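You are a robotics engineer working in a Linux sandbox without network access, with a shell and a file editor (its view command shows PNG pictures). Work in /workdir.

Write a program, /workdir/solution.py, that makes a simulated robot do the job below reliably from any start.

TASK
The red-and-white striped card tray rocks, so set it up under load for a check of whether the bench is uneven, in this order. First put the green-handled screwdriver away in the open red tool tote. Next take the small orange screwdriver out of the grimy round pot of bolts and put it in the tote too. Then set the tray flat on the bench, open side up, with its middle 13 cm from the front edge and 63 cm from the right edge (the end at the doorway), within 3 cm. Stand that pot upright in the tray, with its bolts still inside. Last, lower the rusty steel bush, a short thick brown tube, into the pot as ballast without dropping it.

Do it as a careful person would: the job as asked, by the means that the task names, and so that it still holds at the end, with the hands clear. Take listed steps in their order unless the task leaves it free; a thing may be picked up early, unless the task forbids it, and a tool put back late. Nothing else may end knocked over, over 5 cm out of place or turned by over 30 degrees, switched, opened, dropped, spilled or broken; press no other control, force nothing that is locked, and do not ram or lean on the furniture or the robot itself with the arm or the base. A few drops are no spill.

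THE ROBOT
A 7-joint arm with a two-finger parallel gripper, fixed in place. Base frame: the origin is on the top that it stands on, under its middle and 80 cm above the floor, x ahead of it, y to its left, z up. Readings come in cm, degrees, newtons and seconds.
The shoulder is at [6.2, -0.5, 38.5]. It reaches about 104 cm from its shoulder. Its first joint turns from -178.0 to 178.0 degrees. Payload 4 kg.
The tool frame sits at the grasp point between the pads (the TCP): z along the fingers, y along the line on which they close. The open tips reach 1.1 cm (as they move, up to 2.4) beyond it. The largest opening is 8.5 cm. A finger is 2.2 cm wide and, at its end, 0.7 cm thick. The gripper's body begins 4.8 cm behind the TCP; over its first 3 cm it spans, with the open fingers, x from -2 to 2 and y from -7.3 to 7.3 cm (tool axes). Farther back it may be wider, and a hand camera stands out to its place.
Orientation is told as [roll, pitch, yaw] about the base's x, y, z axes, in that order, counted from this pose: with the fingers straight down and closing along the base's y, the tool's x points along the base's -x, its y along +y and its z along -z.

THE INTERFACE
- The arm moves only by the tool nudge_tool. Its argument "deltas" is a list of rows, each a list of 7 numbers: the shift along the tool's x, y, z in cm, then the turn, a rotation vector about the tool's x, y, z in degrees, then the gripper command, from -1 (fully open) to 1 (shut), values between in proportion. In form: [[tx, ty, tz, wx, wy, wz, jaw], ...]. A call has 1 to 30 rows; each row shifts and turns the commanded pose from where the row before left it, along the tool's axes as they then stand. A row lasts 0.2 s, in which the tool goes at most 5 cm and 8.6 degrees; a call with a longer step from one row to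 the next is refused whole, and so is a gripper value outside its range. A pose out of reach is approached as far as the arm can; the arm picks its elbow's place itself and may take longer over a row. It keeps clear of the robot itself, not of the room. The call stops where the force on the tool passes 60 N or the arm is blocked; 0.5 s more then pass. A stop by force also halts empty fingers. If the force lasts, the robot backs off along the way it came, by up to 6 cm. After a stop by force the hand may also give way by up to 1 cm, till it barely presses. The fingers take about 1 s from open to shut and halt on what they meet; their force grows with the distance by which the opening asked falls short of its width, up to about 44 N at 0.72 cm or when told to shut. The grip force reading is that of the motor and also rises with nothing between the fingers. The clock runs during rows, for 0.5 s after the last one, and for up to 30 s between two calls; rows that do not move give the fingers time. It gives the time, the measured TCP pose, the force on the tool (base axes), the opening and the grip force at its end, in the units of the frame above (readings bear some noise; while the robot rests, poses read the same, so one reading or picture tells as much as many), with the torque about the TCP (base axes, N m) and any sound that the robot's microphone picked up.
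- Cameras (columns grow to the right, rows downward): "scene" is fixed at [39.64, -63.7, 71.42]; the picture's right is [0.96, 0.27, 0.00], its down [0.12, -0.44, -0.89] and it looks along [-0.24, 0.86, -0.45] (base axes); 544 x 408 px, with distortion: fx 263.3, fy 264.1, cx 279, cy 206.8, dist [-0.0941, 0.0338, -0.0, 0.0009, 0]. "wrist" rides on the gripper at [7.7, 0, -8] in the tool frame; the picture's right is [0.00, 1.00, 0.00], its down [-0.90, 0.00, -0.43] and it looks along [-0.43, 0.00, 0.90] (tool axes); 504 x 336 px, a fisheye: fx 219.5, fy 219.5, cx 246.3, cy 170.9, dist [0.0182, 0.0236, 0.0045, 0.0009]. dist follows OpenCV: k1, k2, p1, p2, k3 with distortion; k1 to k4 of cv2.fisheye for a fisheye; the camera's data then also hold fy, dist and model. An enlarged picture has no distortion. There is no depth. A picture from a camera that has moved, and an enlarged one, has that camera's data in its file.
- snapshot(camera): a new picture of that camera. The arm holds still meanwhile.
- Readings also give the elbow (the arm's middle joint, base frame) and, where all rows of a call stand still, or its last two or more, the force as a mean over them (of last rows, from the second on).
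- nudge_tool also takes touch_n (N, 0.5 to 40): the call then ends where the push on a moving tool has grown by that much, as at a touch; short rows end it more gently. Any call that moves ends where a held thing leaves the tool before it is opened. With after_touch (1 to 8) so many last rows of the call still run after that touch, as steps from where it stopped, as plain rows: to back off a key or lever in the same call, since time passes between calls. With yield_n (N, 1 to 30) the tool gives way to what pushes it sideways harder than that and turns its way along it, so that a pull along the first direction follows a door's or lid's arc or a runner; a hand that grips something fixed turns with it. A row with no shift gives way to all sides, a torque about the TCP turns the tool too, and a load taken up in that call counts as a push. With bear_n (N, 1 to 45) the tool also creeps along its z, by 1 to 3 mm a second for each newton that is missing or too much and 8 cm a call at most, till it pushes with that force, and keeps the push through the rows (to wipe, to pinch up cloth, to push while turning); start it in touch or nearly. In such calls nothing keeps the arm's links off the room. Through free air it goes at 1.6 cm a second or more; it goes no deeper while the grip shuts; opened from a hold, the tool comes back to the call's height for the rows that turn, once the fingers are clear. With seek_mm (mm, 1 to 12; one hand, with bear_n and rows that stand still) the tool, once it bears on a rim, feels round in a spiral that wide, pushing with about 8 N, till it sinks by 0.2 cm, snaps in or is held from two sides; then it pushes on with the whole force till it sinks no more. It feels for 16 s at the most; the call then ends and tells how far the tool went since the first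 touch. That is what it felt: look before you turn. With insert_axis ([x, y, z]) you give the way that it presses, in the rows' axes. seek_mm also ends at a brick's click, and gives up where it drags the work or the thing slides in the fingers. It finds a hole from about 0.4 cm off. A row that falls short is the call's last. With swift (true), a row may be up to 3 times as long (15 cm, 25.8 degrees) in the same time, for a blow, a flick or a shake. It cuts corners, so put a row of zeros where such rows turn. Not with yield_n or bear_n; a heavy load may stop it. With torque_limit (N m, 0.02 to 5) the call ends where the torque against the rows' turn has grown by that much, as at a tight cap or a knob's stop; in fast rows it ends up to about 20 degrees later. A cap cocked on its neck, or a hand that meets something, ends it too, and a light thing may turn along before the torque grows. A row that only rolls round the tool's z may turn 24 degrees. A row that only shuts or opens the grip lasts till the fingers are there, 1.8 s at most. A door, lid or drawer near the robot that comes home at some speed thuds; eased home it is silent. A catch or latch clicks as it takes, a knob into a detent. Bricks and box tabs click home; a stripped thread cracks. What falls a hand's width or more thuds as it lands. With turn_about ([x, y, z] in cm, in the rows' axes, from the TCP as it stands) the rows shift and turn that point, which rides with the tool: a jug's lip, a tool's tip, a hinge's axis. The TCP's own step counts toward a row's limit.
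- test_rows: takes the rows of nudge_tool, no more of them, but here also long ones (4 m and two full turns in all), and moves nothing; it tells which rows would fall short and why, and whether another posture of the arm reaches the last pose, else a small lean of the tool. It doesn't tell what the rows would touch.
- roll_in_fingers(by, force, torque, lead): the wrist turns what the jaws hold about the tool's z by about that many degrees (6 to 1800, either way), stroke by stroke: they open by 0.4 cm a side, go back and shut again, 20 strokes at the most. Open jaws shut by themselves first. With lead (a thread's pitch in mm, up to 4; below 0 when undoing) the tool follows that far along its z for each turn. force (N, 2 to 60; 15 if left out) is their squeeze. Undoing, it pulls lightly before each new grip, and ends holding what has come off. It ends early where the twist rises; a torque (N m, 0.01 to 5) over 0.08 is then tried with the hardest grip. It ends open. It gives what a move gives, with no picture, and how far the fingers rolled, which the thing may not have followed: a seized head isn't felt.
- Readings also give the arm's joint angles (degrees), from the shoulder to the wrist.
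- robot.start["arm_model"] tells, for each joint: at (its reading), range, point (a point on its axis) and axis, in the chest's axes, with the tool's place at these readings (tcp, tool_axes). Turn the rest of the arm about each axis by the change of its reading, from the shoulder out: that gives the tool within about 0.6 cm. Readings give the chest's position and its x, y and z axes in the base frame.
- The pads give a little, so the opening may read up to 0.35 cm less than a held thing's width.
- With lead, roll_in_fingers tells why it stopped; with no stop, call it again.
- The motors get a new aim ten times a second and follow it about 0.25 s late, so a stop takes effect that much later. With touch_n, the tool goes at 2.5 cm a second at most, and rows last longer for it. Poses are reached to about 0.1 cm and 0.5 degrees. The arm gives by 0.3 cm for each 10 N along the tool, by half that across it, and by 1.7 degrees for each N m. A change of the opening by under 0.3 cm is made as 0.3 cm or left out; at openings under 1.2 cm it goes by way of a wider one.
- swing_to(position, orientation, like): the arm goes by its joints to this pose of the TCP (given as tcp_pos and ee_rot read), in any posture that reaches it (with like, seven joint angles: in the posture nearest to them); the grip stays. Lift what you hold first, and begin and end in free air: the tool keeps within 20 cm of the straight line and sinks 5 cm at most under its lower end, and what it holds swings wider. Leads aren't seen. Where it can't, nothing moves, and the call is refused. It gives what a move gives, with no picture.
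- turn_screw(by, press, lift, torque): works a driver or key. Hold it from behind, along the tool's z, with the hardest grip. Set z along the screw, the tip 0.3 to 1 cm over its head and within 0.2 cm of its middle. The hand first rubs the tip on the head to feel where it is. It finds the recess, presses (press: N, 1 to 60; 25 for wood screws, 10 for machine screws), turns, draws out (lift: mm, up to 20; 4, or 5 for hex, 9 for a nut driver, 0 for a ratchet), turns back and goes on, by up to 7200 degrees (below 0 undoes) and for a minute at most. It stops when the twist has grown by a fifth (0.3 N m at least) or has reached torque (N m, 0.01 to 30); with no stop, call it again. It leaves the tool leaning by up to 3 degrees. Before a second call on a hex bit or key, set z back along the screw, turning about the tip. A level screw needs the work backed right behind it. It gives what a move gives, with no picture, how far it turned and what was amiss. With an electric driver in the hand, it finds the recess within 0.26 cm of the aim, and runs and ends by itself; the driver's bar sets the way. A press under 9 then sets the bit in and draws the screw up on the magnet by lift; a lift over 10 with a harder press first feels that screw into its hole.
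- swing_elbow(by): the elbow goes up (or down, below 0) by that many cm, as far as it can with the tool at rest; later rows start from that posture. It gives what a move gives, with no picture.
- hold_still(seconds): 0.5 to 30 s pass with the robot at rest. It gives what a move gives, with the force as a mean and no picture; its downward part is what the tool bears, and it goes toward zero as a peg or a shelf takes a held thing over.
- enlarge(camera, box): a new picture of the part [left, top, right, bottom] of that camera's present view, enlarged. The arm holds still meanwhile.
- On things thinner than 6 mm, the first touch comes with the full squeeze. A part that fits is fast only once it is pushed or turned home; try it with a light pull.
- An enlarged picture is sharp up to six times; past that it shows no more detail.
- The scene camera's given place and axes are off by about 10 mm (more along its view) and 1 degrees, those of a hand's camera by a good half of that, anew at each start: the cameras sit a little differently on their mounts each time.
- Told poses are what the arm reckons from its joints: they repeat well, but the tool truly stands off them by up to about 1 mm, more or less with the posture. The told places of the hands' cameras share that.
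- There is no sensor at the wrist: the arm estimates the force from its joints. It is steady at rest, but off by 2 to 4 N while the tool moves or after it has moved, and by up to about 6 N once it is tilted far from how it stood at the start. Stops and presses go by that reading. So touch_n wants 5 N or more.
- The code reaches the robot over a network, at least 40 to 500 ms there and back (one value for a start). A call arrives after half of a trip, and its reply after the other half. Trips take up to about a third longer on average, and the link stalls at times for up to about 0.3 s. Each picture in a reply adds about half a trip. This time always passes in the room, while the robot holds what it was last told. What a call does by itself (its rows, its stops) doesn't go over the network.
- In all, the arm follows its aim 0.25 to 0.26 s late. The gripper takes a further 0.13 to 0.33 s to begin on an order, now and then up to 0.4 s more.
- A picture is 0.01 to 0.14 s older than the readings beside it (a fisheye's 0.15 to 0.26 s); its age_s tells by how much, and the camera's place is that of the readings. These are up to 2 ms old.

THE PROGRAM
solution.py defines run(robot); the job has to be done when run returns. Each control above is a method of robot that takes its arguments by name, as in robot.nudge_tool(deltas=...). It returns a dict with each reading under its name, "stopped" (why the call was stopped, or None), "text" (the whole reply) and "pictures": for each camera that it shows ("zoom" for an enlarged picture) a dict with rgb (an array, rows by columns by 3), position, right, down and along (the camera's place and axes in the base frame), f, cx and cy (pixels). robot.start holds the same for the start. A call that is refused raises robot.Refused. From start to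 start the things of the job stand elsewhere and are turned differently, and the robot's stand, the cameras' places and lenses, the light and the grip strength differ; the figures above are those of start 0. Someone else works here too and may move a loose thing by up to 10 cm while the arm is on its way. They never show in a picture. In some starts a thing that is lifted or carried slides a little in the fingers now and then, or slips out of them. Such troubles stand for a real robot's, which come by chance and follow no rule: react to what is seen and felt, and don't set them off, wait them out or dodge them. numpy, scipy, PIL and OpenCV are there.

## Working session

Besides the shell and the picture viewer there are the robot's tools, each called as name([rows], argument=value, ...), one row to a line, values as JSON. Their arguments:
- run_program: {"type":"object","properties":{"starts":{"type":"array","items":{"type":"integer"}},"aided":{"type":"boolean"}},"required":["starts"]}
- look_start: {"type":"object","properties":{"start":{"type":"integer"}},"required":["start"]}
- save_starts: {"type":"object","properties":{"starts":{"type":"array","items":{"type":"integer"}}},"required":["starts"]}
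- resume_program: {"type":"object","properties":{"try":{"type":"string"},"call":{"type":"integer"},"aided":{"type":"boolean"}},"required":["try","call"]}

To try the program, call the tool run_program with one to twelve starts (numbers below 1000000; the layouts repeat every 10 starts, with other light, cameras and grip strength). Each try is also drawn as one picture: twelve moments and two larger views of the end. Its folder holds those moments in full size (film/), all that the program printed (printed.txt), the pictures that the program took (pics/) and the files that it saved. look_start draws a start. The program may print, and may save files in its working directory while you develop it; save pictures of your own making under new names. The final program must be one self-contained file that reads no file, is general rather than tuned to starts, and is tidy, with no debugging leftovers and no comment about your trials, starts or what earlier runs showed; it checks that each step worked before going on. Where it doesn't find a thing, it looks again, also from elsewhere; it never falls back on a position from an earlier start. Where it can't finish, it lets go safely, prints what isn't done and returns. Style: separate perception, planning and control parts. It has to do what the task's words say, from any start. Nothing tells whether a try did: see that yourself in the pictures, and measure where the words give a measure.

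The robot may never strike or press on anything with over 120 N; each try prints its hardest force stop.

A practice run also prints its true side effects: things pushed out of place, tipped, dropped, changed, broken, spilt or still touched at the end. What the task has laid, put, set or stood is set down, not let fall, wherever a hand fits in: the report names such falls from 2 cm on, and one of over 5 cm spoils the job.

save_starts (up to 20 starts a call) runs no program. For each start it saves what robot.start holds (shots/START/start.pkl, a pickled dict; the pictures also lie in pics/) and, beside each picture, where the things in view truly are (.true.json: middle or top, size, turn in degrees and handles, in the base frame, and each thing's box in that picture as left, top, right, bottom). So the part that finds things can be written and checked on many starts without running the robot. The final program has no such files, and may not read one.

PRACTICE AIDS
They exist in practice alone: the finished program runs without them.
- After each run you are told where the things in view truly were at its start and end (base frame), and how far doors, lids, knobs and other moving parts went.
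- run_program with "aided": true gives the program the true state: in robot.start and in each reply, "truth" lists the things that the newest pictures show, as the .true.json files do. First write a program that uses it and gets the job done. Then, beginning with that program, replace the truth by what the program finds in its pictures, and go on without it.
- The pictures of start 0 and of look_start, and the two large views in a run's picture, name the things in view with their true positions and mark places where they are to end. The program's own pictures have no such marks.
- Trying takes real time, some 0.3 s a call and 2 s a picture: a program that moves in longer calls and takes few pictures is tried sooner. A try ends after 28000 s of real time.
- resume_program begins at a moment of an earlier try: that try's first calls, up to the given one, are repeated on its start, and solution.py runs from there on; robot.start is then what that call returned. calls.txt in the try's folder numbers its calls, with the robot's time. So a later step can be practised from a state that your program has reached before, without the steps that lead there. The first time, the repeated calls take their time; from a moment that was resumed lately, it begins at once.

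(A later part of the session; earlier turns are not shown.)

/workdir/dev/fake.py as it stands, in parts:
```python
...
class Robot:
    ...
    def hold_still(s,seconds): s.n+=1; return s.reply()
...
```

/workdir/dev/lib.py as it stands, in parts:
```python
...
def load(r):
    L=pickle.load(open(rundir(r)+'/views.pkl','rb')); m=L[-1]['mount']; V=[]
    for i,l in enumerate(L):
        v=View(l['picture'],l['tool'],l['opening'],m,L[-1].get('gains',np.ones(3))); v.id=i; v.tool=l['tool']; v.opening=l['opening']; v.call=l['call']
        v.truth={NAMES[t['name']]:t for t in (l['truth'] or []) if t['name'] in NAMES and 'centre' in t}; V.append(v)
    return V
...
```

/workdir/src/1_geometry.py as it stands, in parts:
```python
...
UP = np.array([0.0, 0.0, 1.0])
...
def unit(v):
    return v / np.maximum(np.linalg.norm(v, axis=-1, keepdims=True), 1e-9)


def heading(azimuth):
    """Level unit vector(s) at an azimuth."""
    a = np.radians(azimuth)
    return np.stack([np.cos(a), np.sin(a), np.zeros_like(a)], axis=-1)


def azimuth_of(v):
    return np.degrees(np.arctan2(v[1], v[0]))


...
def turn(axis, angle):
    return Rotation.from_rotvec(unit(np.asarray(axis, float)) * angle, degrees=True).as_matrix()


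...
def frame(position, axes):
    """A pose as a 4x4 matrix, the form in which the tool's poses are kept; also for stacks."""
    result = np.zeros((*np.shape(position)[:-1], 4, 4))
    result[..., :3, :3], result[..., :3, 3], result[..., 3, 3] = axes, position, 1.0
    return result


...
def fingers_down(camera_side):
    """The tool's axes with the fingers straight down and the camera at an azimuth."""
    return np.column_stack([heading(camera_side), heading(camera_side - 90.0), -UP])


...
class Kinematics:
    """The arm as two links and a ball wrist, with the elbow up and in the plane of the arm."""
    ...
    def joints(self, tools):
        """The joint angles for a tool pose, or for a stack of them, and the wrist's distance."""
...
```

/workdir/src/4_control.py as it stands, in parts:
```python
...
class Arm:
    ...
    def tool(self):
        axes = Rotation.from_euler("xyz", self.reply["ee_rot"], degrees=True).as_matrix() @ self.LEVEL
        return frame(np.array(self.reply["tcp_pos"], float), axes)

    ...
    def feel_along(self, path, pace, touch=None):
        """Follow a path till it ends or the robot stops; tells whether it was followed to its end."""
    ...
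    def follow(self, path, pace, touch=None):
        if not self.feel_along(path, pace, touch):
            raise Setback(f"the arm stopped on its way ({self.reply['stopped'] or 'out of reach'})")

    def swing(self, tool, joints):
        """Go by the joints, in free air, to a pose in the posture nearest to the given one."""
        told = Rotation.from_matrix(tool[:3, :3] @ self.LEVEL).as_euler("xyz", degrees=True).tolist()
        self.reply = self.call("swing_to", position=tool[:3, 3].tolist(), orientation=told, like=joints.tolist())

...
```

```bash
cd /workdir; head -30 runs/022_start304/log.txt | cut -c1-220; echo; head -8 runs/022_start12/log.txt | cut -c1-200; echo; head -8 runs/022_start7/log.txt | cut -c1-200; echo; head -8 runs/022_start402/log.txt | cut -c1-200; head -5 runs/022_start304/calls.txt | cut -c1-300; ls runs/022_start304 runs/022_start304/film; cat runs/018_start304/printed.txt | head -20
```

```text
SURVEY ()
SWING_OUT (50.00)
   #1 nudge 13  t3.2 p[28.06, 33.33, 39.43] r[0.1, 0.0, -25.0] F[2.9, 0.3, 1.1] w8.51/0.0 q [13, 5, 93, -1, 73, 100]  
   #2 swing 0  t9.4 p[38.59, 45.93, 45.01] r[0.1, 24.9, -130.1] F[0.2, -0.4, 0.4] w8.51/0.0 q [17, 2, 83, 2, 55, -7]  
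   #5 nudge 18  t15.0 p[44.91, 26.97, 33.89] r[1.0, 26.0, -39.6] F[0.6, 3.3, 1.7] w8.51/0.2 q [37, -32, 78, -6, 78, 112]  
   #6 swing 0  t16.2 p[44.9, 26.99, 33.9] r[0.9, 26.0, -39.7] F[1.0, 2.5, 1.7] w8.51/0.1 q [36, -26, 78, -10, 78, 115]  
   #9 nudge 18  t21.8 p[28.76, 30.58, 38.86] r[-0.3, 6.3, -129.7] F[2.8, -0.4, 0.8] w8.51/0.0 q [7, -5, 103, 1, 64, -4]  
   #12 nudge 16  t26.0 p[25.69, 38.74, 36.83] r[4.5, 16.5, -173.2] F[2.0, -0.2, 2.6] w8.51/0.0 q [17, 7, 96, 16, 66, -74] stopped in row 11: the arm was blocked ( 
      TEXT stopped in row 11: the arm was blocked (forearm on the robot's body); the commanded pose is now the measured one
!! SETBACK in survey: the arm stopped on its way (stopped in row 11: the arm was blocked (forearm on the robot's body); the commanded pose is now the measured one)
RECOVER ()
   #13 nudge 2  t27.0 p[25.68, 38.76, 36.85] r[4.4, 16.5, -173.1] F[2.0, -0.1, 2.7] w8.51/0.1 q [17, 7, 96, 16, 66, -74]  
SURVEY ()
SWING_OUT (50.00)
   #14 nudge 4  t28.4 p[29.78, 35.63, 36.77] r[4.4, 16.4, -179.3] F[-1.0, 1.4, 2.0] w8.51/0.1 q [16, 10, 97, 16, 65, -73]  
   #15 swing 0  t32.6 p[38.52, 45.96, 45.03] r[-0.1, 25.0, -130.1] F[0.7, -0.4, -0.5] w8.51/0.1 q [17, -2, 83, 4, 55, -8]  
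   #18 nudge 18  t38.2 p[45.02, 26.91, 34.0] r[0.9, 25.9, -39.9] F[0.6, 1.1, 1.5] w8.51/0.1 q [37, -33, 78, -6, 78, 112]  
   #19 swing 0  t39.4 p[44.99, 26.92, 33.96] r[0.9, 25.9, -39.4] F[-0.1, 1.8, 1.6] w8.51/0.0 q [36, -25, 78, -10, 78, 116]  
   #22 nudge 18  t45.0 p[28.83, 30.6, 38.92] r[-0.1, 6.1, -130.0] F[1.9, 1.1, 0.4] w8.51/0.1 q [7, -5, 102, 1, 64, -4]  
   #25 nudge 16  t50.2 p[22.65, 45.47, 33.88] r[3.5, 25.6, 151.4] F[1.9, 0.2, 1.8] w8.51/0.0 q [36, 13, 75, 16, 82, -113]  
   #28 nudge 10  t54.2 p[32.28, 55.77, 34.65] r[-2.4, 40.1, -171.5] F[2.4, 1.8, 0.4] w8.51/0.1 q [35, 12, 83, 39, 53, -93]  
   #31 nudge 16  t59.6 p[53.98, 36.17, 34.71] r[5.7, 39.7, -87.0] F[0.1, 0.8, 1.3] w8.51/0.1 q [56, -79, 88, 37, 45, 36]  
   #32 swing 0  t63.1 p[54.03, 36.19, 34.62] r[5.7, 39.5, -87.1] F[2.4, -0.4, 1.4] w8.51/0.0 q [33, -18, 89, -36, 45, 92]  
 find_tote tool tote v[3, 4, 5, 6, 7, 8] [61.42 63.18  0.   45.05  0.    0.  ] e0.86 c0.78 s1.00 ERR [-0.08  0.28  0.  ] tyaw 45.0 ttilt 0/0 1.4s
 bench (Bench(corner=array([86.19, 69.43,  0.  ]), azimuth=np.float64(45.01688565148839)), 0.8011653638818439)
 gains [0.81 0.81 0.75]
 find_tray card tray v[4, 5, 6] [ 21.35  24.32   0.   -44.94   0.     0.  ] e0.72 c0.65 s1.00 ERR [-0.45 -0.48 -0.05] tyaw 135.0 ttilt 0/0 1.6s
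 find_pot pot of bolts v[4, 5, 6] [45.36 38.33 -0.06  0.    0.    0.  ] e0.80 c0.94 s1.00 ERR [ 0.06  0.13 -0.06] tyaw 45.0 ttilt 0/0 2.0s
 find_standing_bush steel bush v[4, 5, 6] [32.02 33.89  3.24  0.    0.    0.  ] e0.90 c0.96 s1.00 ERR [ 0.12  0.19 -0.06] tyaw 164.0 ttilt 0/0 2.1s
 find_screwdriver green screwdriver v[4, 5, 6] [ 18.5   28.25   1.61 136.88  91.99   0.  ] e0.85 c0.99 s1.00 ERR [-0.27  0.07 -1.08] tyaw 135.0 ttilt 4/92 0.9s

SURVEY ()
SWING_OUT (50.00)
   #1 nudge 14  t3.4 p[24.15, 28.83, 48.52] r[0.1, 0.0, -30.0] F[0.0, -1.0, -2.2] w8.52/0.1 q [4, -1, 88, 0, 88, 92]  
   #2 swing 0  t9.2 p[38.56, 45.95, 45.04] r[0.0, 25.0, -129.8] F[-0.3, -0.4, -1.5] w8.52/0.0 q [17, 2, 83, 2, 55, -6]  
   #5 nudge 18  t14.9 p[45.35, 26.08, 33.94] r[1.1, 25.8, -39.6] F[-0.3, 1.9, -0.9] w8.52/0.1 q [38, -34, 78, -4, 78, 112]  
   #6 swing 0  t16.7 p[45.36, 26.1, 33.98] r[1.1, 25.7, -39.7] F[-0.4, 1.3, -2.1] w8.52/0.0 q [34, -8, 79, -19, 80, 124]  
   #9 nudge 16  t21.9 p[30.36, 29.34, 38.91] r[-1.6, 6.5, -120.1] F[1.1, 1.5, -2.0] w8.52/0.1 q [7, 9, 103, -5, 64, 15]  
   #12 nudge 20  t28.0 p[24.05, 45.81, 33.92] r[1.0, 26.2, 139.9] F[2.2, 1.1, -2.4] w8.52/0.0 q [40, 34, 72, 3, 84, -111]  

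SURVEY ()
SWING_OUT (50.00)
   #1 nudge 12  t3.0 p[24.18, 28.8, 43.85] r[-0.4, -0.1, -26.5] F[0.2, 0.3, -0.2] w8.52/0.1 q [4, 10, 96, -1, 80, 97]  
   #2 swing 0  t9.1 p[38.53, 45.94, 44.93] r[-0.1, 24.8, -129.9] F[-1.1, 0.1, -0.6] w8.52/0.2 q [17, 0, 83, 3, 55, -7]  
   #5 nudge 16  t14.6 p[44.94, 25.29, 34.05] r[-1.3, 25.9, -50.6] F[-0.5, -0.7, 0.3] w8.52/0.2 q [35, -32, 82, -7, 75, 105]  
   #6 swing 0  t15.8 p[44.94, 25.27, 34.01] r[-1.4, 25.8, -50.7] F[-0.1, 0.0, -0.1] w8.52/0.0 q [33, -24, 82, -12, 75, 109]  
   #9 nudge 14  t21.0 p[30.39, 29.18, 38.93] r[-1.2, 6.3, -120.3] F[0.4, 0.4, -0.2] w8.52/0.0 q [7, -8, 102, -2, 64, 12]  
   #12 nudge 20  t27.3 p[24.31, 45.62, 33.92] r[1.1, 25.6, 140.5] F[0.6, 0.4, -0.3] w8.52/0.1 q [38, 15, 72, 13, 84, -119]  

SURVEY ()
SWING_OUT (17.63)
   #1 swing 0  t7.2 p[57.15, 18.14, 44.97] r[-0.1, 24.9, -162.4] F[-1.3, 2.2, 3.0] w8.51/0.1 q [14, 3, 87, 0, 54, -2]  
SWING_OUT (44.26)
   #4 swing 0  t10.7 p[42.95, 41.9, 44.96] r[0.2, 24.7, -135.7] F[-1.2, -0.9, -1.1] w8.51/0.2 q [17, 1, 84, 3, 55, -6]  
   #7 nudge 18  t16.1 p[45.47, 26.25, 33.94] r[1.5, 26.2, -39.4] F[-1.1, 0.6, 1.3] w8.51/0.1 q [38, -32, 78, -6, 78, 113]  
   #8 swing 0  t17.2 p[45.47, 26.24, 33.92] r[1.4, 26.2, -39.5] F[-0.5, -1.4, -0.3] w8.51/0.0 q [36, -24, 78, -11, 79, 117]  
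   #11 nudge 16  t22.4 p[30.26, 29.36, 38.82] r[-1.0, 6.2, -120.0] F[0.6, 0.4, 2.4] w8.51/0.1 q [8, -7, 102, -1, 64, 11]  
1 3.2 s nudge_tool
2 9.4 s swing_to
3 10.5 s hold_still
4 10.6 s enlarge
5 15.0 s nudge_tool
runs/022_start304:
calls.txt
film
film.png
log.txt
pics
printed.txt
solution.py
views.pkl

runs/022_start304/film:
00_0s.png
01_27s.png
02_50s.png
03_85s.png
04_116s.png
05_148s.png
06_210s.png
07_262s.png
08_323s.png
09_399s.png
10_497s.png
11_599s.pngcat: runs/018_start304/printed.txt: No such file or directory
```

View /workdir/runs/022_start304/film.png

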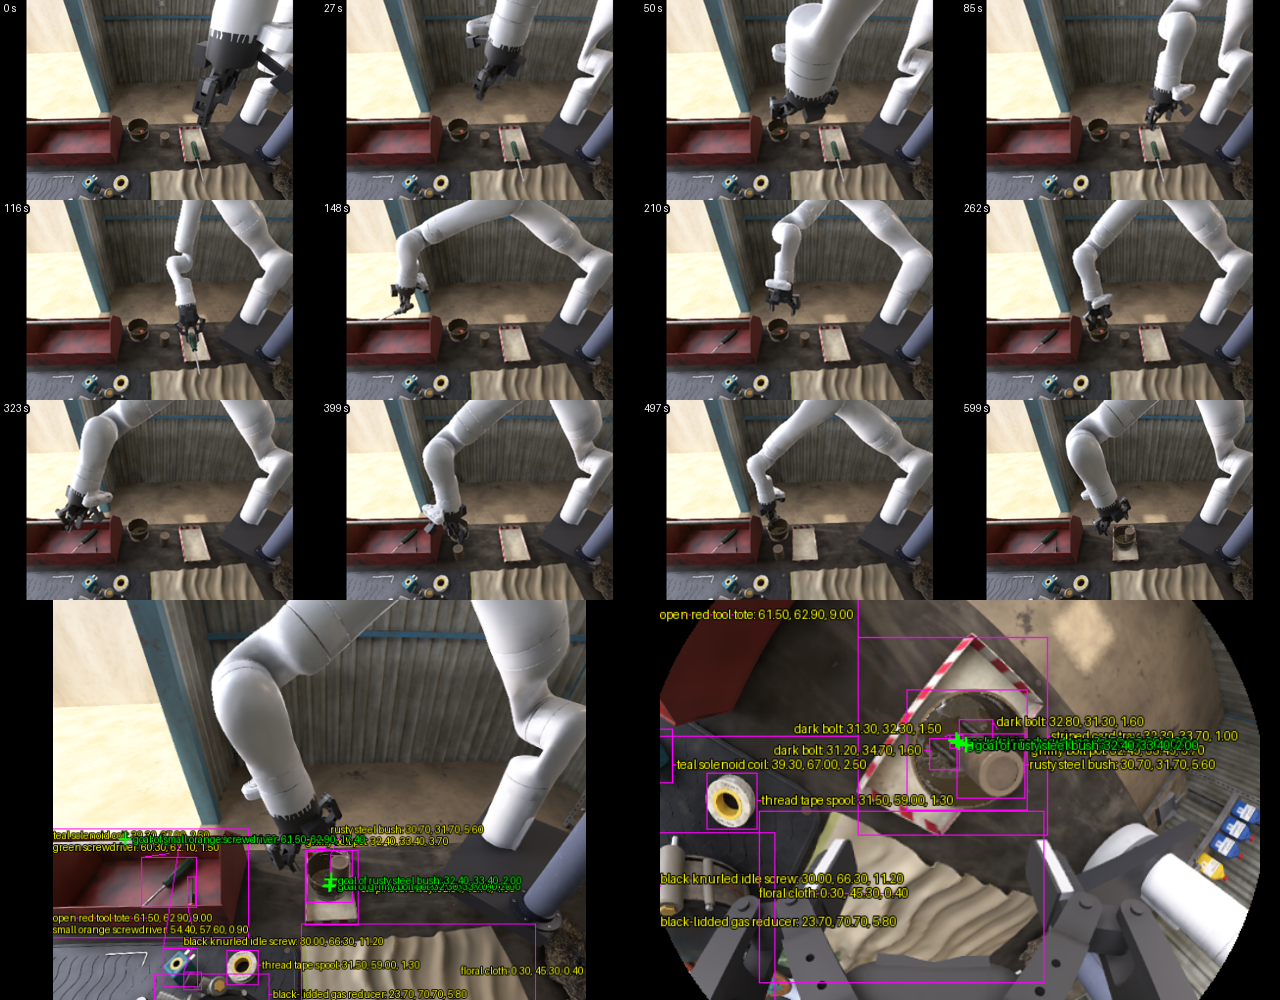

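```bash
cd /workdir; ls runs/022_start304/pics | head -5; for r in 022_start304 022_start12 022_start7 022_start402 014_start302 014_start307 013_start14 013_start32 013_start7 022_start308 022_start405; do f=$(ls runs/$r/pics/*scene*.json 2>/dev/null| head -1); echo $r $f; [ -n "$f" ] && python3 -c "
import json,sys
j=json.load(open('$f')); print({k:j[k] for k in j if k in ('position','along')})"; done; python3 - <<'E'
import pickle,glob,numpy as np
for d in sorted(glob.glob('shots/*'),key=lambda s:int(s.split('/')[1]))[:20]:
    s=pickle.load(open(d+'/start.pkl','rb')); p=s['pictures']['scene']
    print(d,np.round(p['position'],1),np.round(p['along'],2), s['chest position'])
E
grep -l "robot's body" runs/*/log.txt
```

```text
000_scene.json
000_scene.png
000_wrist.json
000_wrist.png
005_zoom.json
022_start304 runs/022_start304/pics/000_scene.json
{'position': [5.79, 64.13, 56.75], 'along': [0.5265, -0.5787, -0.6228]}
022_start12 runs/022_start12/pics/000_scene.json
{'position': [39.43, -63.72, 55.57], 'along': [-0.3803, 0.8529, -0.3578]}
022_start7 runs/022_start7/pics/000_scene.json
{'position': [5.84, 64.07, 56.84], 'along': [0.5554, -0.6183, -0.5561]}
022_start402 runs/022_start402/pics/000_scene.json
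{'position': [39.31, -48.87, 71.38], 'along': [-0.4584, 0.7489, -0.4785]}
014_start302 runs/014_start302/pics/000_scene.json
{'position': [39.66, -48.79, 71.28], 'along': [-0.2274, 0.8031, -0.5507]}
014_start307 runs/014_start307/pics/000_scene.json
{'position': [5.76, 64.08, 56.76], 'along': [0.506, -0.6076, -0.6122]}
013_start14 runs/013_start14/pics/000_scene.json
{'position': [22.15, -48.95, 72.61], 'along': [0.0975, 0.6955, -0.7119]}
013_start32 runs/013_start32/pics/000_scene.json
{'position': [39.95, -48.84, 71.13], 'along': [-0.0384, 0.7673, -0.6402]}
013_start7 runs/013_start7/pics/000_scene.json
{'position': [5.84, 64.07, 56.84], 'along': [0.5554, -0.6183, -0.5561]}
022_start308 runs/022_start308/pics/000_scene.json
{'position': [22.01, -63.57, 55.62], 'along': [0.0067, 0.9474, -0.32]}
022_start405 runs/022_start405/pics/000_scene.json
{'position': [40.02, -48.73, 55.3], 'along': [0.0121, 0.8441, -0.536]}
shots/0 [ 39.6 -63.7  71.4] [-0.24  0.86 -0.45] [-0.01, -0.0, 38.48]
shots/1 [  5.6 -63.9  71.9] [ 0.4   0.74 -0.54] [0.0, 0.01, 38.48]
shots/2 [ 5.7 64.1 71.2] [ 0.49 -0.61 -0.62] [-0.01, 0.0, 38.47]
shots/3 [ 40.  -48.7  55.4] [-0.01  0.87 -0.49] [-0.02, -0.0, 38.48]
shots/4 [ 40.1 -63.8  72.8] [ 0.08  0.82 -0.57] [-0.01, -0.0, 38.49]
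shots/5 [  5.7 -49.2  71. ] [ 0.47  0.53 -0.7 ] [-0.01, 0.01, 38.45]
shots/6 [  5.6 -49.1  71.7] [ 0.38  0.62 -0.69] [-0.0, -0.01, 38.5]
shots/7 [ 5.8 64.1 56.8] [ 0.56 -0.62 -0.56] [0.0, 0.02, 38.47]
shots/8 [ 22.  -63.6  55.6] [ 0.03  0.95 -0.31] [0.01, 0.0, 38.49]
shots/9 [  5.8 -49.3  71. ] [ 0.52  0.48 -0.71] [0.01, -0.02, 38.51]
shots/10 [ 5.7 64.1 71.1] [ 0.47 -0.57 -0.67] [0.0, 0.01, 38.48]
shots/11 [ 40.1 -63.8  71.8] [ 0.08  0.82 -0.57] [-0.03, -0.01, 38.49]
shots/12 [ 39.4 -63.7  55.6] [-0.38  0.85 -0.36] [-0.0, 0.01, 38.49]
shots/13 [  5.7 -64.   71.2] [ 0.49  0.64 -0.58] [0.02, -0.01, 38.49]
shots/14 [ 22.2 -49.   72.6] [ 0.1   0.7  -0.71] [0.02, 0.01, 38.49]
shots/15 [  5.5 -63.8  71.3] [ 0.35  0.77 -0.54] [-0.02, -0.01, 38.48]
shots/16 [  5.2 -63.7  71.9] [ 0.11  0.85 -0.52] [-0.01, -0.02, 38.48]
shots/17 [ 6.  49.3 56.8] [ 0.63 -0.49 -0.61] [-0.02, -0.01, 38.49]
shots/18 [ 22.1 -48.6  55.5] [ 0.09  0.9  -0.42] [0.01, -0.0, 38.48]
shots/19 [  5.8 -49.3  71. ] [ 0.5   0.49 -0.72] [0.0, -0.0, 38.49]
runs/014_start304/log.txt
runs/022_start304/log.txt
```

```bash
cd /workdir; for r in 018_start304 019_start304 019_start0 020_start0 020_start304 021_start304; do echo == $r; ls runs/$r | tr '\n' ' '; cat runs/$r/printed.txt 2>/dev/null | cut -c1-400 | head -24; done; cat runs/018_start304/solution.py | tail -40
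```

```text
== 018_start304
pics == 019_start304
calls.txt film film.png pics printed.txt solution.py it found no way there; nothing moved
it found no way there; nothing moved
it found no way there; nothing moved
== 019_start0
calls.txt film film.png pics printed.txt solution.py it found no way there; nothing moved
it found no way there; nothing moved
it found no way there; nothing moved
== 020_start0
calls.txt film film.png pics printed.txt solution.py None [44.98, -0.03, 45.01]
None [49.97, -24.98, 45.05]
it found no way there; nothing moved
None [29.97, 34.99, 44.96]
== 020_start304
calls.txt film film.png pics printed.txt solution.py None [45.04, -0.02, 44.93]
None [50.02, 25.0, 44.94]
it found no way there; nothing moved
None [30.02, -35.02, 45.04]
== 021_start304
calls.txt film film.png pics printed.txt solution.py it found no way there; nothing moved
it found no way there; nothing moved
<frozen runpy>:88: UserWarning: Gimbal lock detected. Setting third angle to zero since it is not possible to uniquely determine all angles.
it found no way there; nothing moved
it found no way there; nothing moved
it found no way there; nothing movedcat: runs/018_start304/solution.py: No such file or directory
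```

```bash
cd /workdir; python3 - <<'E'
import pickle,glob,numpy as np
for n in (4,7,12,0,2,10,17):
    s=pickle.load(open(f'shots/{n}/start.pkl','rb'))
    print(n, s.keys() if n==4 else '', s['text'][:900] if n in (4,7) else [l for l in s['text'].split('\n') if 'body' in l])
print(s['arm_model'])
E
cat runs/020_start304/solution.py | tail -30
```

```text
4 dict_keys(['stopped', 'text', 'time', 'tcp_pos', 'ee_rot', 'force', 'moment', 'gripper_width', 'gripper_force', 'joint angles', 'elbow', 'chest position', 'chest axes', 'pictures', 'arm_model']) time: 0.0
tcp_pos: [13.05, 44.02, 42.35]
ee_rot: [-0.1, 0.0, 0.0]
force: [0.0, 0.0, 0.0]
moment: [0.0, 0.0, 0.0]
gripper_width: 8.51
gripper_force: 0.0
joint angles: [84.3, 18.8, 5.1, 80.4, -1.6, 81.0, 100.8]
elbow: [7.91, 13.49, 78.3]
chest position: [-0.01, -0.0, 38.49]
chest axes: [[1.0, -0.0002, 0.0], [0.0002, 1.0, 0.0], [0.0, 0.0, 1.0]]
7  time: 0.0
tcp_pos: [8.75, 36.55, 43.87]
ee_rot: [-0.1, 0.0, 0.0]
force: [0.0, 0.0, 0.0]
moment: [0.0, 0.0, 0.0]
gripper_width: 8.52
gripper_force: 0.1
joint angles: [84.6, 7.8, -1.1, 91.9, 0.1, 80.3, 94.4]
elbow: [7.1, 5.6, 80.19]
chest position: [0.0, 0.02, 38.47]
chest axes: [[1.0, -0.0002, 0.0], [0.0002, 1.0, 0.0], [0.0, 0.0, 1.0]]
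12  []
0  []
2  []
10  []
17  []
{'at': [-7.99, 31.64, -46.97, 73.42, 22.74, 84.23, 143.25], 'range': [[-175.0, 175.0], [-126.0, 126.0], [-175.0, 175.0], [2.0, 145.0], [-175.0, 175.0], [-117.0, 117.0], [-175.0, 175.0]], 'point': [[6.0, 0.0, -12.83], [5.93, -0.53, 0.0], [16.77, -2.7, 17.91], [27.36, -3.75, 36.07], [43.64, 9.15, 34.23], [52.07, 15.48, 33.17], [52.08, 15.48, 16.42]], 'axis': [[0.0, 0.0, 1.0], [0.139, 0.9903, 0.0], [-0.5195, 0.0729, -0.8514], [-0.5215, 0.7622, 0.3835], [-0.797, -0.5956, 0.1001], [-0.5987, 0.8009, -0.0012], [-0.001, 0.0007, 1.0]], 'slides': [False, False, False, False, False, False, False], 'tcp': [52.1, 15.47, 2.22], 'tool_axes': [[-1.0, -0.0005, -0.001], [-0.0005, 1.0, -0.0007], [0.001, -0.0007, -1.0]]}
        told = frame(np.array(lens["position"]), np.column_stack([lens["right"], lens["down"], lens["along"]]))
        self.on_tool = np.linalg.inv(arm.tool) @ told

    def box_round(self, points):
        """The square of the fisheye picture that holds these points, as far as they are in it."""
        local = carried(np.linalg.inv(self.arm.tool @ self.on_tool), points)
        off_axis = np.arctan2(np.hypot(local[:, 0], local[:, 1]), local[:, 2])
        pixels = np.clip(self.centre + self.focal * np.minimum(off_axis, 0.9)[:, None] * unit(local[:, :2]), 0, self.size)
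        half = np.clip(np.ptp(pixels, axis=0).max() / 2 + 6, 42, self.size.min() / 2)
        middle = np.clip((pixels.min(axis=0) + pixels.max(axis=0)) / 2, half, self.size - half)
        return [int(v) for v in (*(middle - half), *(middle + half))]

    def shoot(self, points):
        """A view of some points from where the hand is."""
        self.arm.settle()
        picture = self.arm.call("enlarge", camera="wrist", box=self.box_round(points))["pictures"]["zoom"]
        return View(picture, self.arm.tool, self.arm.opening, self.mount, self.gains)


class Setback(Exception): pass
def run(robot):
    arm = Arm(robot); cam = np.array(robot.start["pictures"]["scene"]["position"]); s = np.sign(cam[1])
    arm.follow([frame(np.array([45, 15 * s, 45.0]), arm.tool[:3, :3])], 4.0)
    for p, az, lean in (((45, 0, 45), 115 * s, 55), ((50, 25 * s, 45), 150 * s, 35), ((45, -20 * s, 50), 120 * s, 35), ((30, -35 * s, 45), 95 * s, 25)):
        p = np.array(p, float); axes = turn(heading(az - 90), lean) @ fingers_down(az + 180)
        told = Rotation.from_matrix(axes @ Arm.LEVEL).as_euler("xyz", degrees=True)
        try:
            r = robot.swing_to(position=p.tolist(), orientation=told.tolist()); print(r["stopped"], r["tcp_pos"])
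        except robot.Refused as e: print(e); continue
        robot.hold_still(seconds=0.5); robot.snapshot(camera="wrist")
```

```bash
cd /workdir; cat src/1_geometry.py src/4_control.py > solution.py; cat >> solution.py <<'E'

class Setback(Exception): pass
def run(robot):
    arm = Arm(robot); print(robot.start["text"])
    arm.follow([frame(np.array([45, 15, 45.0]), fingers_down(200))], 4.0)
    def row(a, b):
        s = np.linalg.inv(a) @ b
        return np.r_[s[:3, 3], Rotation.from_matrix(s[:3, :3]).as_rotvec(degrees=True), -1].tolist()
    for r, z in ((46, 40), (46, 25), (46, 10), (60, 45), (35, 40)):
        fr = [arm.tool] + [frame(r * heading(a) + z * UP, fingers_down(a + 180)) for a in range(20, 150, 5)]
        t = robot.test_rows(deltas=[row(a, b) for a, b in zip(fr, fr[1:])])
        print(r, z, t["text"][:500])
    for p, zdir, xdir in (((45, 55, 50), (-0.85, 0.5, 0.0), (0.5, 0.85, 0)), ((45, 55, 55), (-0.8, 0.5, 0.3), (0, 0, -1))):
        zz = unit(np.array(zdir)); xx = unit(np.array(xdir) - zz * (zz @ xdir)); axes = np.column_stack([xx, np.cross(zz, xx), zz])
        told = Rotation.from_matrix(axes @ Arm.LEVEL).as_euler("xyz", degrees=True)
        try:
            r = robot.swing_to(position=list(map(float, p)), orientation=told.tolist()); print(r["text"])
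        except robot.Refused as e: print(e); continue
        robot.hold_still(seconds=0.5); robot.snapshot(camera="wrist")
E
```

```text
(no output)
```

run_program(starts=[304], aided=true)

```text
start 304: the program ran to its end; ended at 5 s after 8 calls; force stops 0; side effects: none; picture: runs/023_start304/film.png
truly, at the start (base frame, cm): green screwdriver middle [14.8, 31.9, 2.5], turned 135.0 degrees; open red tool tote middle [61.5, 62.9, 9.0], turned 45.0 degrees; small orange screwdriver middle [45.3, 38.2, 3.1], turned 60.0 degrees; striped card tray middle [21.8, 24.8, 1.1], turned 135.0 degrees; bench front strip top [32.5, 33.9, 0.0], turned 45.0 degrees; grimy bolt pot middle [45.3, 38.2, 3.3], turned 45.0 degrees; striped card tray top [21.8, 24.8, 0.2], turned 135.0 degrees; rusty steel bush middle [31.9, 33.7, 3.3], turned 164.0 degrees; floral cloth middle [0.3, 45.3, 0.4], its own corners [[-1.3, 17.6, 0.1], [26.9, 48.1, 0.1], [2.6, 72.3, 0.1], [-26.3, 41.2, 0.1]], 84% lying open; black knurled idle screw middle [30.0, 66.3, 11.2], turned -57.0 degrees; black-lidded gas reducer middle [23.7, 70.7, 5.8], turned -57.0 degrees
truly, at the end (base frame, cm): green screwdriver middle [14.8, 31.9, 2.5], turned 135.0 degrees; open red tool tote middle [61.5, 62.9, 9.0], turned 45.0 degrees; small orange screwdriver middle [45.3, 38.2, 3.1], turned 60.0 degrees; striped card tray middle [21.8, 24.8, 1.1], turned 135.0 degrees; bench front strip top [32.5, 33.9, 0.0], turned 45.0 degrees; grimy bolt pot middle [45.3, 38.2, 3.3], turned 45.0 degrees; striped card tray top [21.8, 24.8, 0.2], turned 135.0 degrees; rusty steel bush middle [31.9, 33.7, 3.3], turned 164.0 degrees
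time: 0.0
tcp_pos: [11.32, 42.13, 39.42]
ee_rot: [0.1, -0.1, 0.1]
force: [0.0, 0.0, 0.0]
moment: [0.0, 0.0, 0.0]
gripper_width: 8.51
gripper_force: 0.1
joint angles: [79.5, 16.8, -4.2, 88.8, 1.4, 74.3, 96.1]
elbow: [8.7, 11.81, 78.8]
chest position: [0.01, 0.0, 38.48]
chest axes: [[1.0, 0.0, 0.0], [0.0, 1.0, 0.0], [0.0, 0.0, 1.0]]
46 40 would fall short: row 25, 26 (row 25: the arm would meet the robot's body; short by 1.0 cm and 1.0 degrees; another posture of the arm reaches the last pose)
46 25 would fall short: row 26 (row 26: the arm would meet the robot's body; short by 4.0 cm and 5.0 degrees; another posture of the arm reaches the last pose)
46 10 would fall short: row 26 (row 26: the arm would meet the robot's body; short by 4.0 cm and 5.0 degrees; another posture of the arm reaches the last pose)
60 45 would fall short: row 20, 21, 22, 23, 24, 25, 26 (row 20: the arm would meet the robot's body; short by 3.5 cm and 3.0 degrees; no clear posture reaches the last pose from here; it does with the tool turned by [9.0, 12.0, 0.0] degrees about the base axes)
35 40 every row is in reach
it found no way there; nothing moved
it found no way there; nothing moved
```

```bash
cd /workdir; cat src/1_geometry.py src/4_control.py > solution.py; cat >> solution.py <<'E'

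class Setback(Exception): pass
def run(robot):
    arm = Arm(robot)
    def rep(tag):
        r = arm.reply; print(tag, r["tcp_pos"], r["ee_rot"], r["force"], [round(q) for q in r["joint angles"]], r["elbow"], (r["stopped"] or "")[:70])
    rep("start")
    def pose(r, a, z): return frame(r * heading(a) + z * UP, fingers_down(a + 105))
    for r, z in ((44, 39.4), (44, 35), (44, 45), (50, 36), (44, 28)):
        for a in (75, 45, 60, 75, 90):
            arm.feel_along([pose(r, a, z)], 1.0); rep(f"{r} {z} {a}")
    arm.feel_along([pose(45, 30, 45)], 3.0)
    for az, lean in ((100, 60), (110, 75)):
        axes = turn(heading(az - 90), lean) @ fingers_down(az + 180)
        arm.feel_along([frame(np.array([50, 10, 45.0]), fingers_down(az + 180)), frame(np.array([50, 10, 45.0]), axes)], 3.0); rep("look")
        robot.hold_still(seconds=0.5); robot.snapshot(camera="wrist")
E
```

```text
(no output)
```

run_program(starts=[304], aided=true)

```text
start 304: the program ran to its end; ended at 134 s after 38 calls; force stops 0; side effects: none; picture: runs/024_start304/film.png
truly, at the start (base frame, cm): green screwdriver middle [14.8, 31.9, 2.5], turned 135.0 degrees; open red tool tote middle [61.5, 62.9, 9.0], turned 45.0 degrees; small orange screwdriver middle [45.3, 38.2, 3.1], turned 60.0 degrees; striped card tray middle [21.8, 24.8, 1.1], turned 135.0 degrees; bench front strip top [32.5, 33.9, 0.0], turned 45.0 degrees; grimy bolt pot middle [45.3, 38.2, 3.3], turned 45.0 degrees; striped card tray top [21.8, 24.8, 0.2], turned 135.0 degrees; rusty steel bush middle [31.9, 33.7, 3.3], turned 164.0 degrees; floral cloth middle [0.3, 45.3, 0.4], its own corners [[-1.3, 17.6, 0.1], [26.9, 48.1, 0.1], [2.6, 72.3, 0.1], [-26.3, 41.2, 0.1]], 84% lying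 open; black knurled idle screw middle [30.0, 66.3, 11.2], turned -57.0 degrees; black-lidded gas reducer middle [23.7, 70.7, 5.8], turned -57.0 degrees
truly, at the end (base frame, cm): green screwdriver middle [14.8, 31.9, 2.5], turned 135.0 degrees; open red tool tote middle [61.5, 62.9, 9.0], turned 45.0 degrees; small orange screwdriver middle [45.3, 38.2, 3.1], turned 60.0 degrees; striped card tray middle [21.8, 24.8, 1.1], turned 135.0 degrees; bench front strip top [32.5, 33.9, 0.0], turned 45.0 degrees; grimy bolt pot middle [45.3, 38.2, 3.3], turned 45.0 degrees; striped card tray top [21.8, 24.8, 0.2], turned 135.0 degrees; rusty steel bush middle [31.9, 33.7, 3.3], turned 164.0 degrees
 [57, 15, 8, 99, -2, 66, 101] [12.61, 9.22, 79.01] 
44 35 60 [22.02, 38.06, 35.03] [0.0, -0.3, -15.0] [0.7, 0.0, 1.3] [67, 17, 0, 96, 0, 66, 98] [11.32, 11.31, 78.68] 
44 35 75 [11.39, 42.48, 34.99] [-0.1, -0.1, -0.1] [0.2, 0.2, -0.5] [78, 20, -6, 94, 2, 67, 95] [9.29, 13.59, 78.2] 
44 35 90 [7.12, 43.03, 35.0] [-0.1, -0.2, 5.9] [1.4, 1.3, -0.5] [82, 20, -9, 93, 4, 67, 94] [8.5, 14.1, 78.09] stopped in row 9: the arm was blocked (arm near the robot's body); the
44 45 75 [11.44, 42.47, 45.03] [0.2, 0.0, 0.2] [0.4, 0.1, 0.4] [77, 16, -8, 80, 2, 84, 96] [9.22, 11.1, 78.9] 
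44 45 45 [31.03, 31.02, 44.98] [0.0, 0.0, -30.3] [0.8, 1.5, 1.6] [57, 12, 7, 85, -2, 83, 100] [11.19, 6.9, 79.7] 
44 45 60 [21.99, 38.1, 44.97] [-0.2, 0.1, -14.8] [1.8, -0.1, 1.1] [66, 14, -1, 82, 0, 84, 98] [10.59, 9.07, 79.32] 
44 45 75 [11.43, 42.58, 45.0] [-0.2, -0.2, -0.3] [0.9, 1.1, 0.0] [78, 16, -6, 79, 2, 85, 95] [8.89, 11.49, 78.91] 
44 45 90 [10.0, 42.69, 44.99] [0.2, 0.1, 1.8] [1.4, 1.2, 1.5] [79, 16, -8, 79, 2, 84, 95] [8.79, 11.31, 78.91] stopped in row 6: the arm was blocked (arm near the robot's body); the
50 36 75 [13.01, 48.28, 35.98] [-0.2, 0.1, -0.2] [0.5, 0.0, 1.9] [77, 27, -7, 80, 3, 73, 95] [10.81, 18.42, 76.01] 
50 36 45 [35.39, 35.4, 36.0] [0.2, 0.1, -29.9] [0.7, 1.6, 2.4] [52, 23, 4, 87, -2, 71, 101] [16.29, 12.47, 77.3] 
50 36 60 [25.02, 43.31, 36.0] [0.0, -0.1, -15.1] [1.1, 0.4, 1.0] [65, 25, -2, 84, 1, 72, 98] [13.9, 15.59, 76.81] 
50 36 75 [12.83, 48.23, 35.98] [0.2, 0.1, 0.1] [2.6, 0.0, 0.7] [77, 26, -7, 81, 3, 73, 96] [10.6, 18.1, 76.2] 
50 36 90 [0.07, 50.07, 36.03] [-0.2, -0.1, 14.8] [3.0, 1.1, 2.2] [90, 29, -12, 76, 6, 75, 93] [6.7, 20.58, 75.21] 
44 28 75 [11.39, 42.5, 27.95] [-0.1, 0.2, 0.5] [0.3, 1.7, 0.8] [78, 24, -7, 101, 3, 55, 95] [10.29, 16.78, 76.8] 
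44 28 45 [31.09, 31.02, 27.93] [0.3, 0.1, -30.3] [0.7, 1.7, -0.7] [54, 20, 4, 107, -2, 52, 101] [15.1, 11.59, 77.9] 
44 28 60 [21.99, 38.16, 27.95] [-0.1, -0.1, -15.0] [2.1, -1.4, -0.5] [66, 22, -1, 104, 1, 54, 97] [12.91, 14.41, 77.38] 
44 28 75 [11.35, 42.47, 27.95] [0.1, 0.0, 0.1] [1.8, -0.9, 0.9] [78, 24, -6, 101, 3, 55, 94] [10.01, 16.7, 76.89] 
44 28 90 [0.01, 43.97, 27.97] [-0.2, -0.1, 14.8] [0.6, 0.9, -0.7] [90, 26, -11, 98, 6, 57, 92] [6.6, 18.6, 76.21] 
look [47.46, 12.94, 45.01] [-0.1, -55.4, 66.8] [-0.4, 0.4, 1.8] [-47, 88, -141, 113, 72, 80, 172] [33.21, -32.09, 40.22] 
look [47.99, 12.29, 45.0] [-5.7, -42.2, 80.9] [2.2, 0.0, 1.5] [-24, 90, -161, 102, 79, 117, 176] [43.71, -18.72, 38.49]
```

```bash
cd /workdir; cat runs/024_start304/printed.txt | cut -c1-220 | head -12; ls runs/024_start304/pics
```

```text
start [11.32, 42.13, 39.42] [0.1, -0.1, 0.1] [0.0, 0.0, 0.0] [80, 17, -4, 89, 1, 74, 96] [8.7, 11.81, 78.8] 
44 39.4 75 [11.43, 42.44, 39.41] [0.1, -0.1, 0.1] [-0.4, 0.0, 1.0] [80, 17, -4, 88, 1, 74, 96] [8.8, 12.2, 78.7] 
44 39.4 45 [31.07, 31.19, 39.4] [0.1, -0.1, -29.9] [0.4, 0.8, 0.1] [56, 13, 7, 93, -2, 73, 101] [11.92, 7.9, 79.4] 
44 39.4 60 [22.06, 38.07, 39.42] [-0.3, 0.0, -15.1] [1.8, 0.1, 0.3] [68, 16, 1, 90, 0, 74, 98] [10.7, 10.2, 78.98] 
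44 39.4 75 [11.37, 42.49, 39.47] [0.2, 0.1, -0.2] [0.0, 1.4, 0.6] [80, 17, -4, 88, 1, 75, 96] [8.81, 12.2, 78.71] 
44 39.4 90 [10.87, 42.56, 39.41] [0.1, 0.2, 0.6] [0.9, 1.1, 2.0] [80, 17, -4, 88, 1, 75, 96] [8.71, 12.21, 78.71] stopped in row 4: the arm was blocked (arm near the robot's body); the
44 35 75 [11.41, 42.54, 35.02] [0.0, 0.2, 0.1] [1.9, 0.7, 0.6] [79, 20, -5, 93, 2, 67, 96] [9.2, 13.58, 78.21] 
44 35 45 [31.03, 31.01, 35.05] [0.0, 0.0, -30.3] [-0.4, 1.4, 0.7] [57, 15, 8, 99, -2, 66, 101] [12.61, 9.22, 79.01] 
44 35 60 [22.02, 38.06, 35.03] [0.0, -0.3, -15.0] [0.7, 0.0, 1.3] [67, 17, 0, 96, 0, 66, 98] [11.32, 11.31, 78.68] 
44 35 75 [11.39, 42.48, 34.99] [-0.1, -0.1, -0.1] [0.2, 0.2, -0.5] [78, 20, -6, 94, 2, 67, 95] [9.29, 13.59, 78.2] 
44 35 90 [7.12, 43.03, 35.0] [-0.1, -0.2, 5.9] [1.4, 1.3, -0.5] [82, 20, -9, 93, 4, 67, 94] [8.5, 14.1, 78.09] stopped in row 9: the arm was blocked (arm near the robot's body); the
44 45 75 [11.44, 42.47, 45.03] [0.2, 0.0, 0.2] [0.4, 0.1, 0.4] [77, 16, -8, 80, 2, 84, 96] [9.22, 11.1, 78.9] 
000_scene.json
000_scene.png
000_wrist.json
000_wrist.png
052_wrist.json
052_wrist.png
056_wrist.json
056_wrist.png
```

```bash
cd /workdir; python3 - <<'E'
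import cv2,numpy as np
a=[cv2.imread(f'runs/024_start304/pics/{n}_wrist.png') for n in ('052','056')]
cv2.imwrite('view/a.png',cv2.resize(np.hstack(a),None,fx=1.5,fy=1.5))
E
cat runs/024_start304/pics/052_wrist.json | head -40 | tr -d '\n ' | cut -c1-400
```

```text
{"position":[43.14,2.95,43.36],"right":[-0.9186,0.3954,-0.0011],"down":[0.0618,0.1463,0.9873],"along":[0.3905,0.9068,-0.1588],"f":219.5,"cx":246.3,"cy":170.9,"fy":219.5,"dist":[0.0182,0.0236,0.0045,0.0009],"model":"fisheye","age_s":0.254}
```

View /workdir/view/a.png

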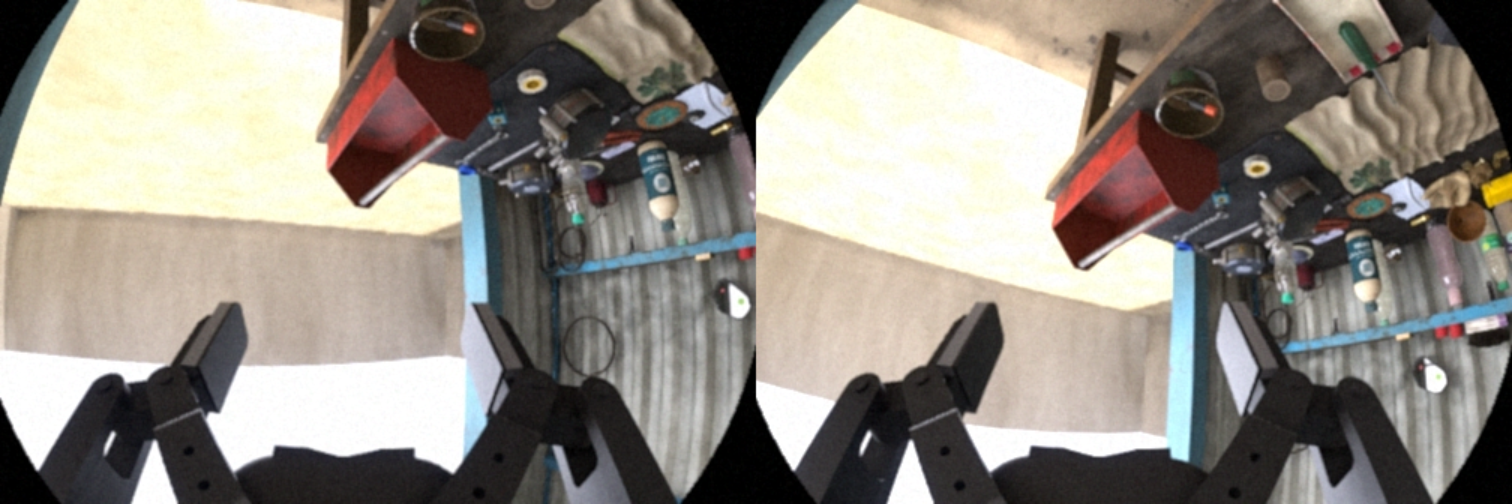

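```bash
cd /workdir; cat src/1_geometry.py src/4_control.py > solution.py; cat >> solution.py <<'E'

class Setback(Exception): pass
def run(robot):
    arm = Arm(robot); sh = np.array([6.0, 0, 0])
    def rep(tag):
        r = arm.reply; print(tag, np.round(r["tcp_pos"]), [round(q) for q in r["joint angles"][:4]], r["elbow"], (r["stopped"] or "")[36:75])
    def pose(r, a, z): return frame(sh + r * heading(a) + z * UP, fingers_down(a + 180))
    arm.feel_along([frame(np.array([40, 20, 42.0]), arm.tool[:3, :3])], 3.0)
    t = pose(45, 45, 42); arm.swing(t, Kinematics(robot.start).joints(t)[0])
    for r, z in ((34, 22), (38, 22), (42, 22), (36, 32), (40, 32), (44, 32), (47, 32), (38, 42), (44, 42), (48, 42), (52, 42)):
        arm.feel_along([pose(r, 55, z)], 3.0)
        t = pose(r, 55, z); arm.swing(t, Kinematics(robot.start).joints(t)[0])
        arm.feel_along([pose(r, a, z) for a in range(60, 111, 10)], 0.5); rep(f"{r} {z}")
        now = azimuth_of(arm.tool[:3, 3] - sh)
        arm.feel_along([pose(r, (now + 55) / 2, z), pose(r, 55, z)], 3.0)
E
```

```text
(no output)
```

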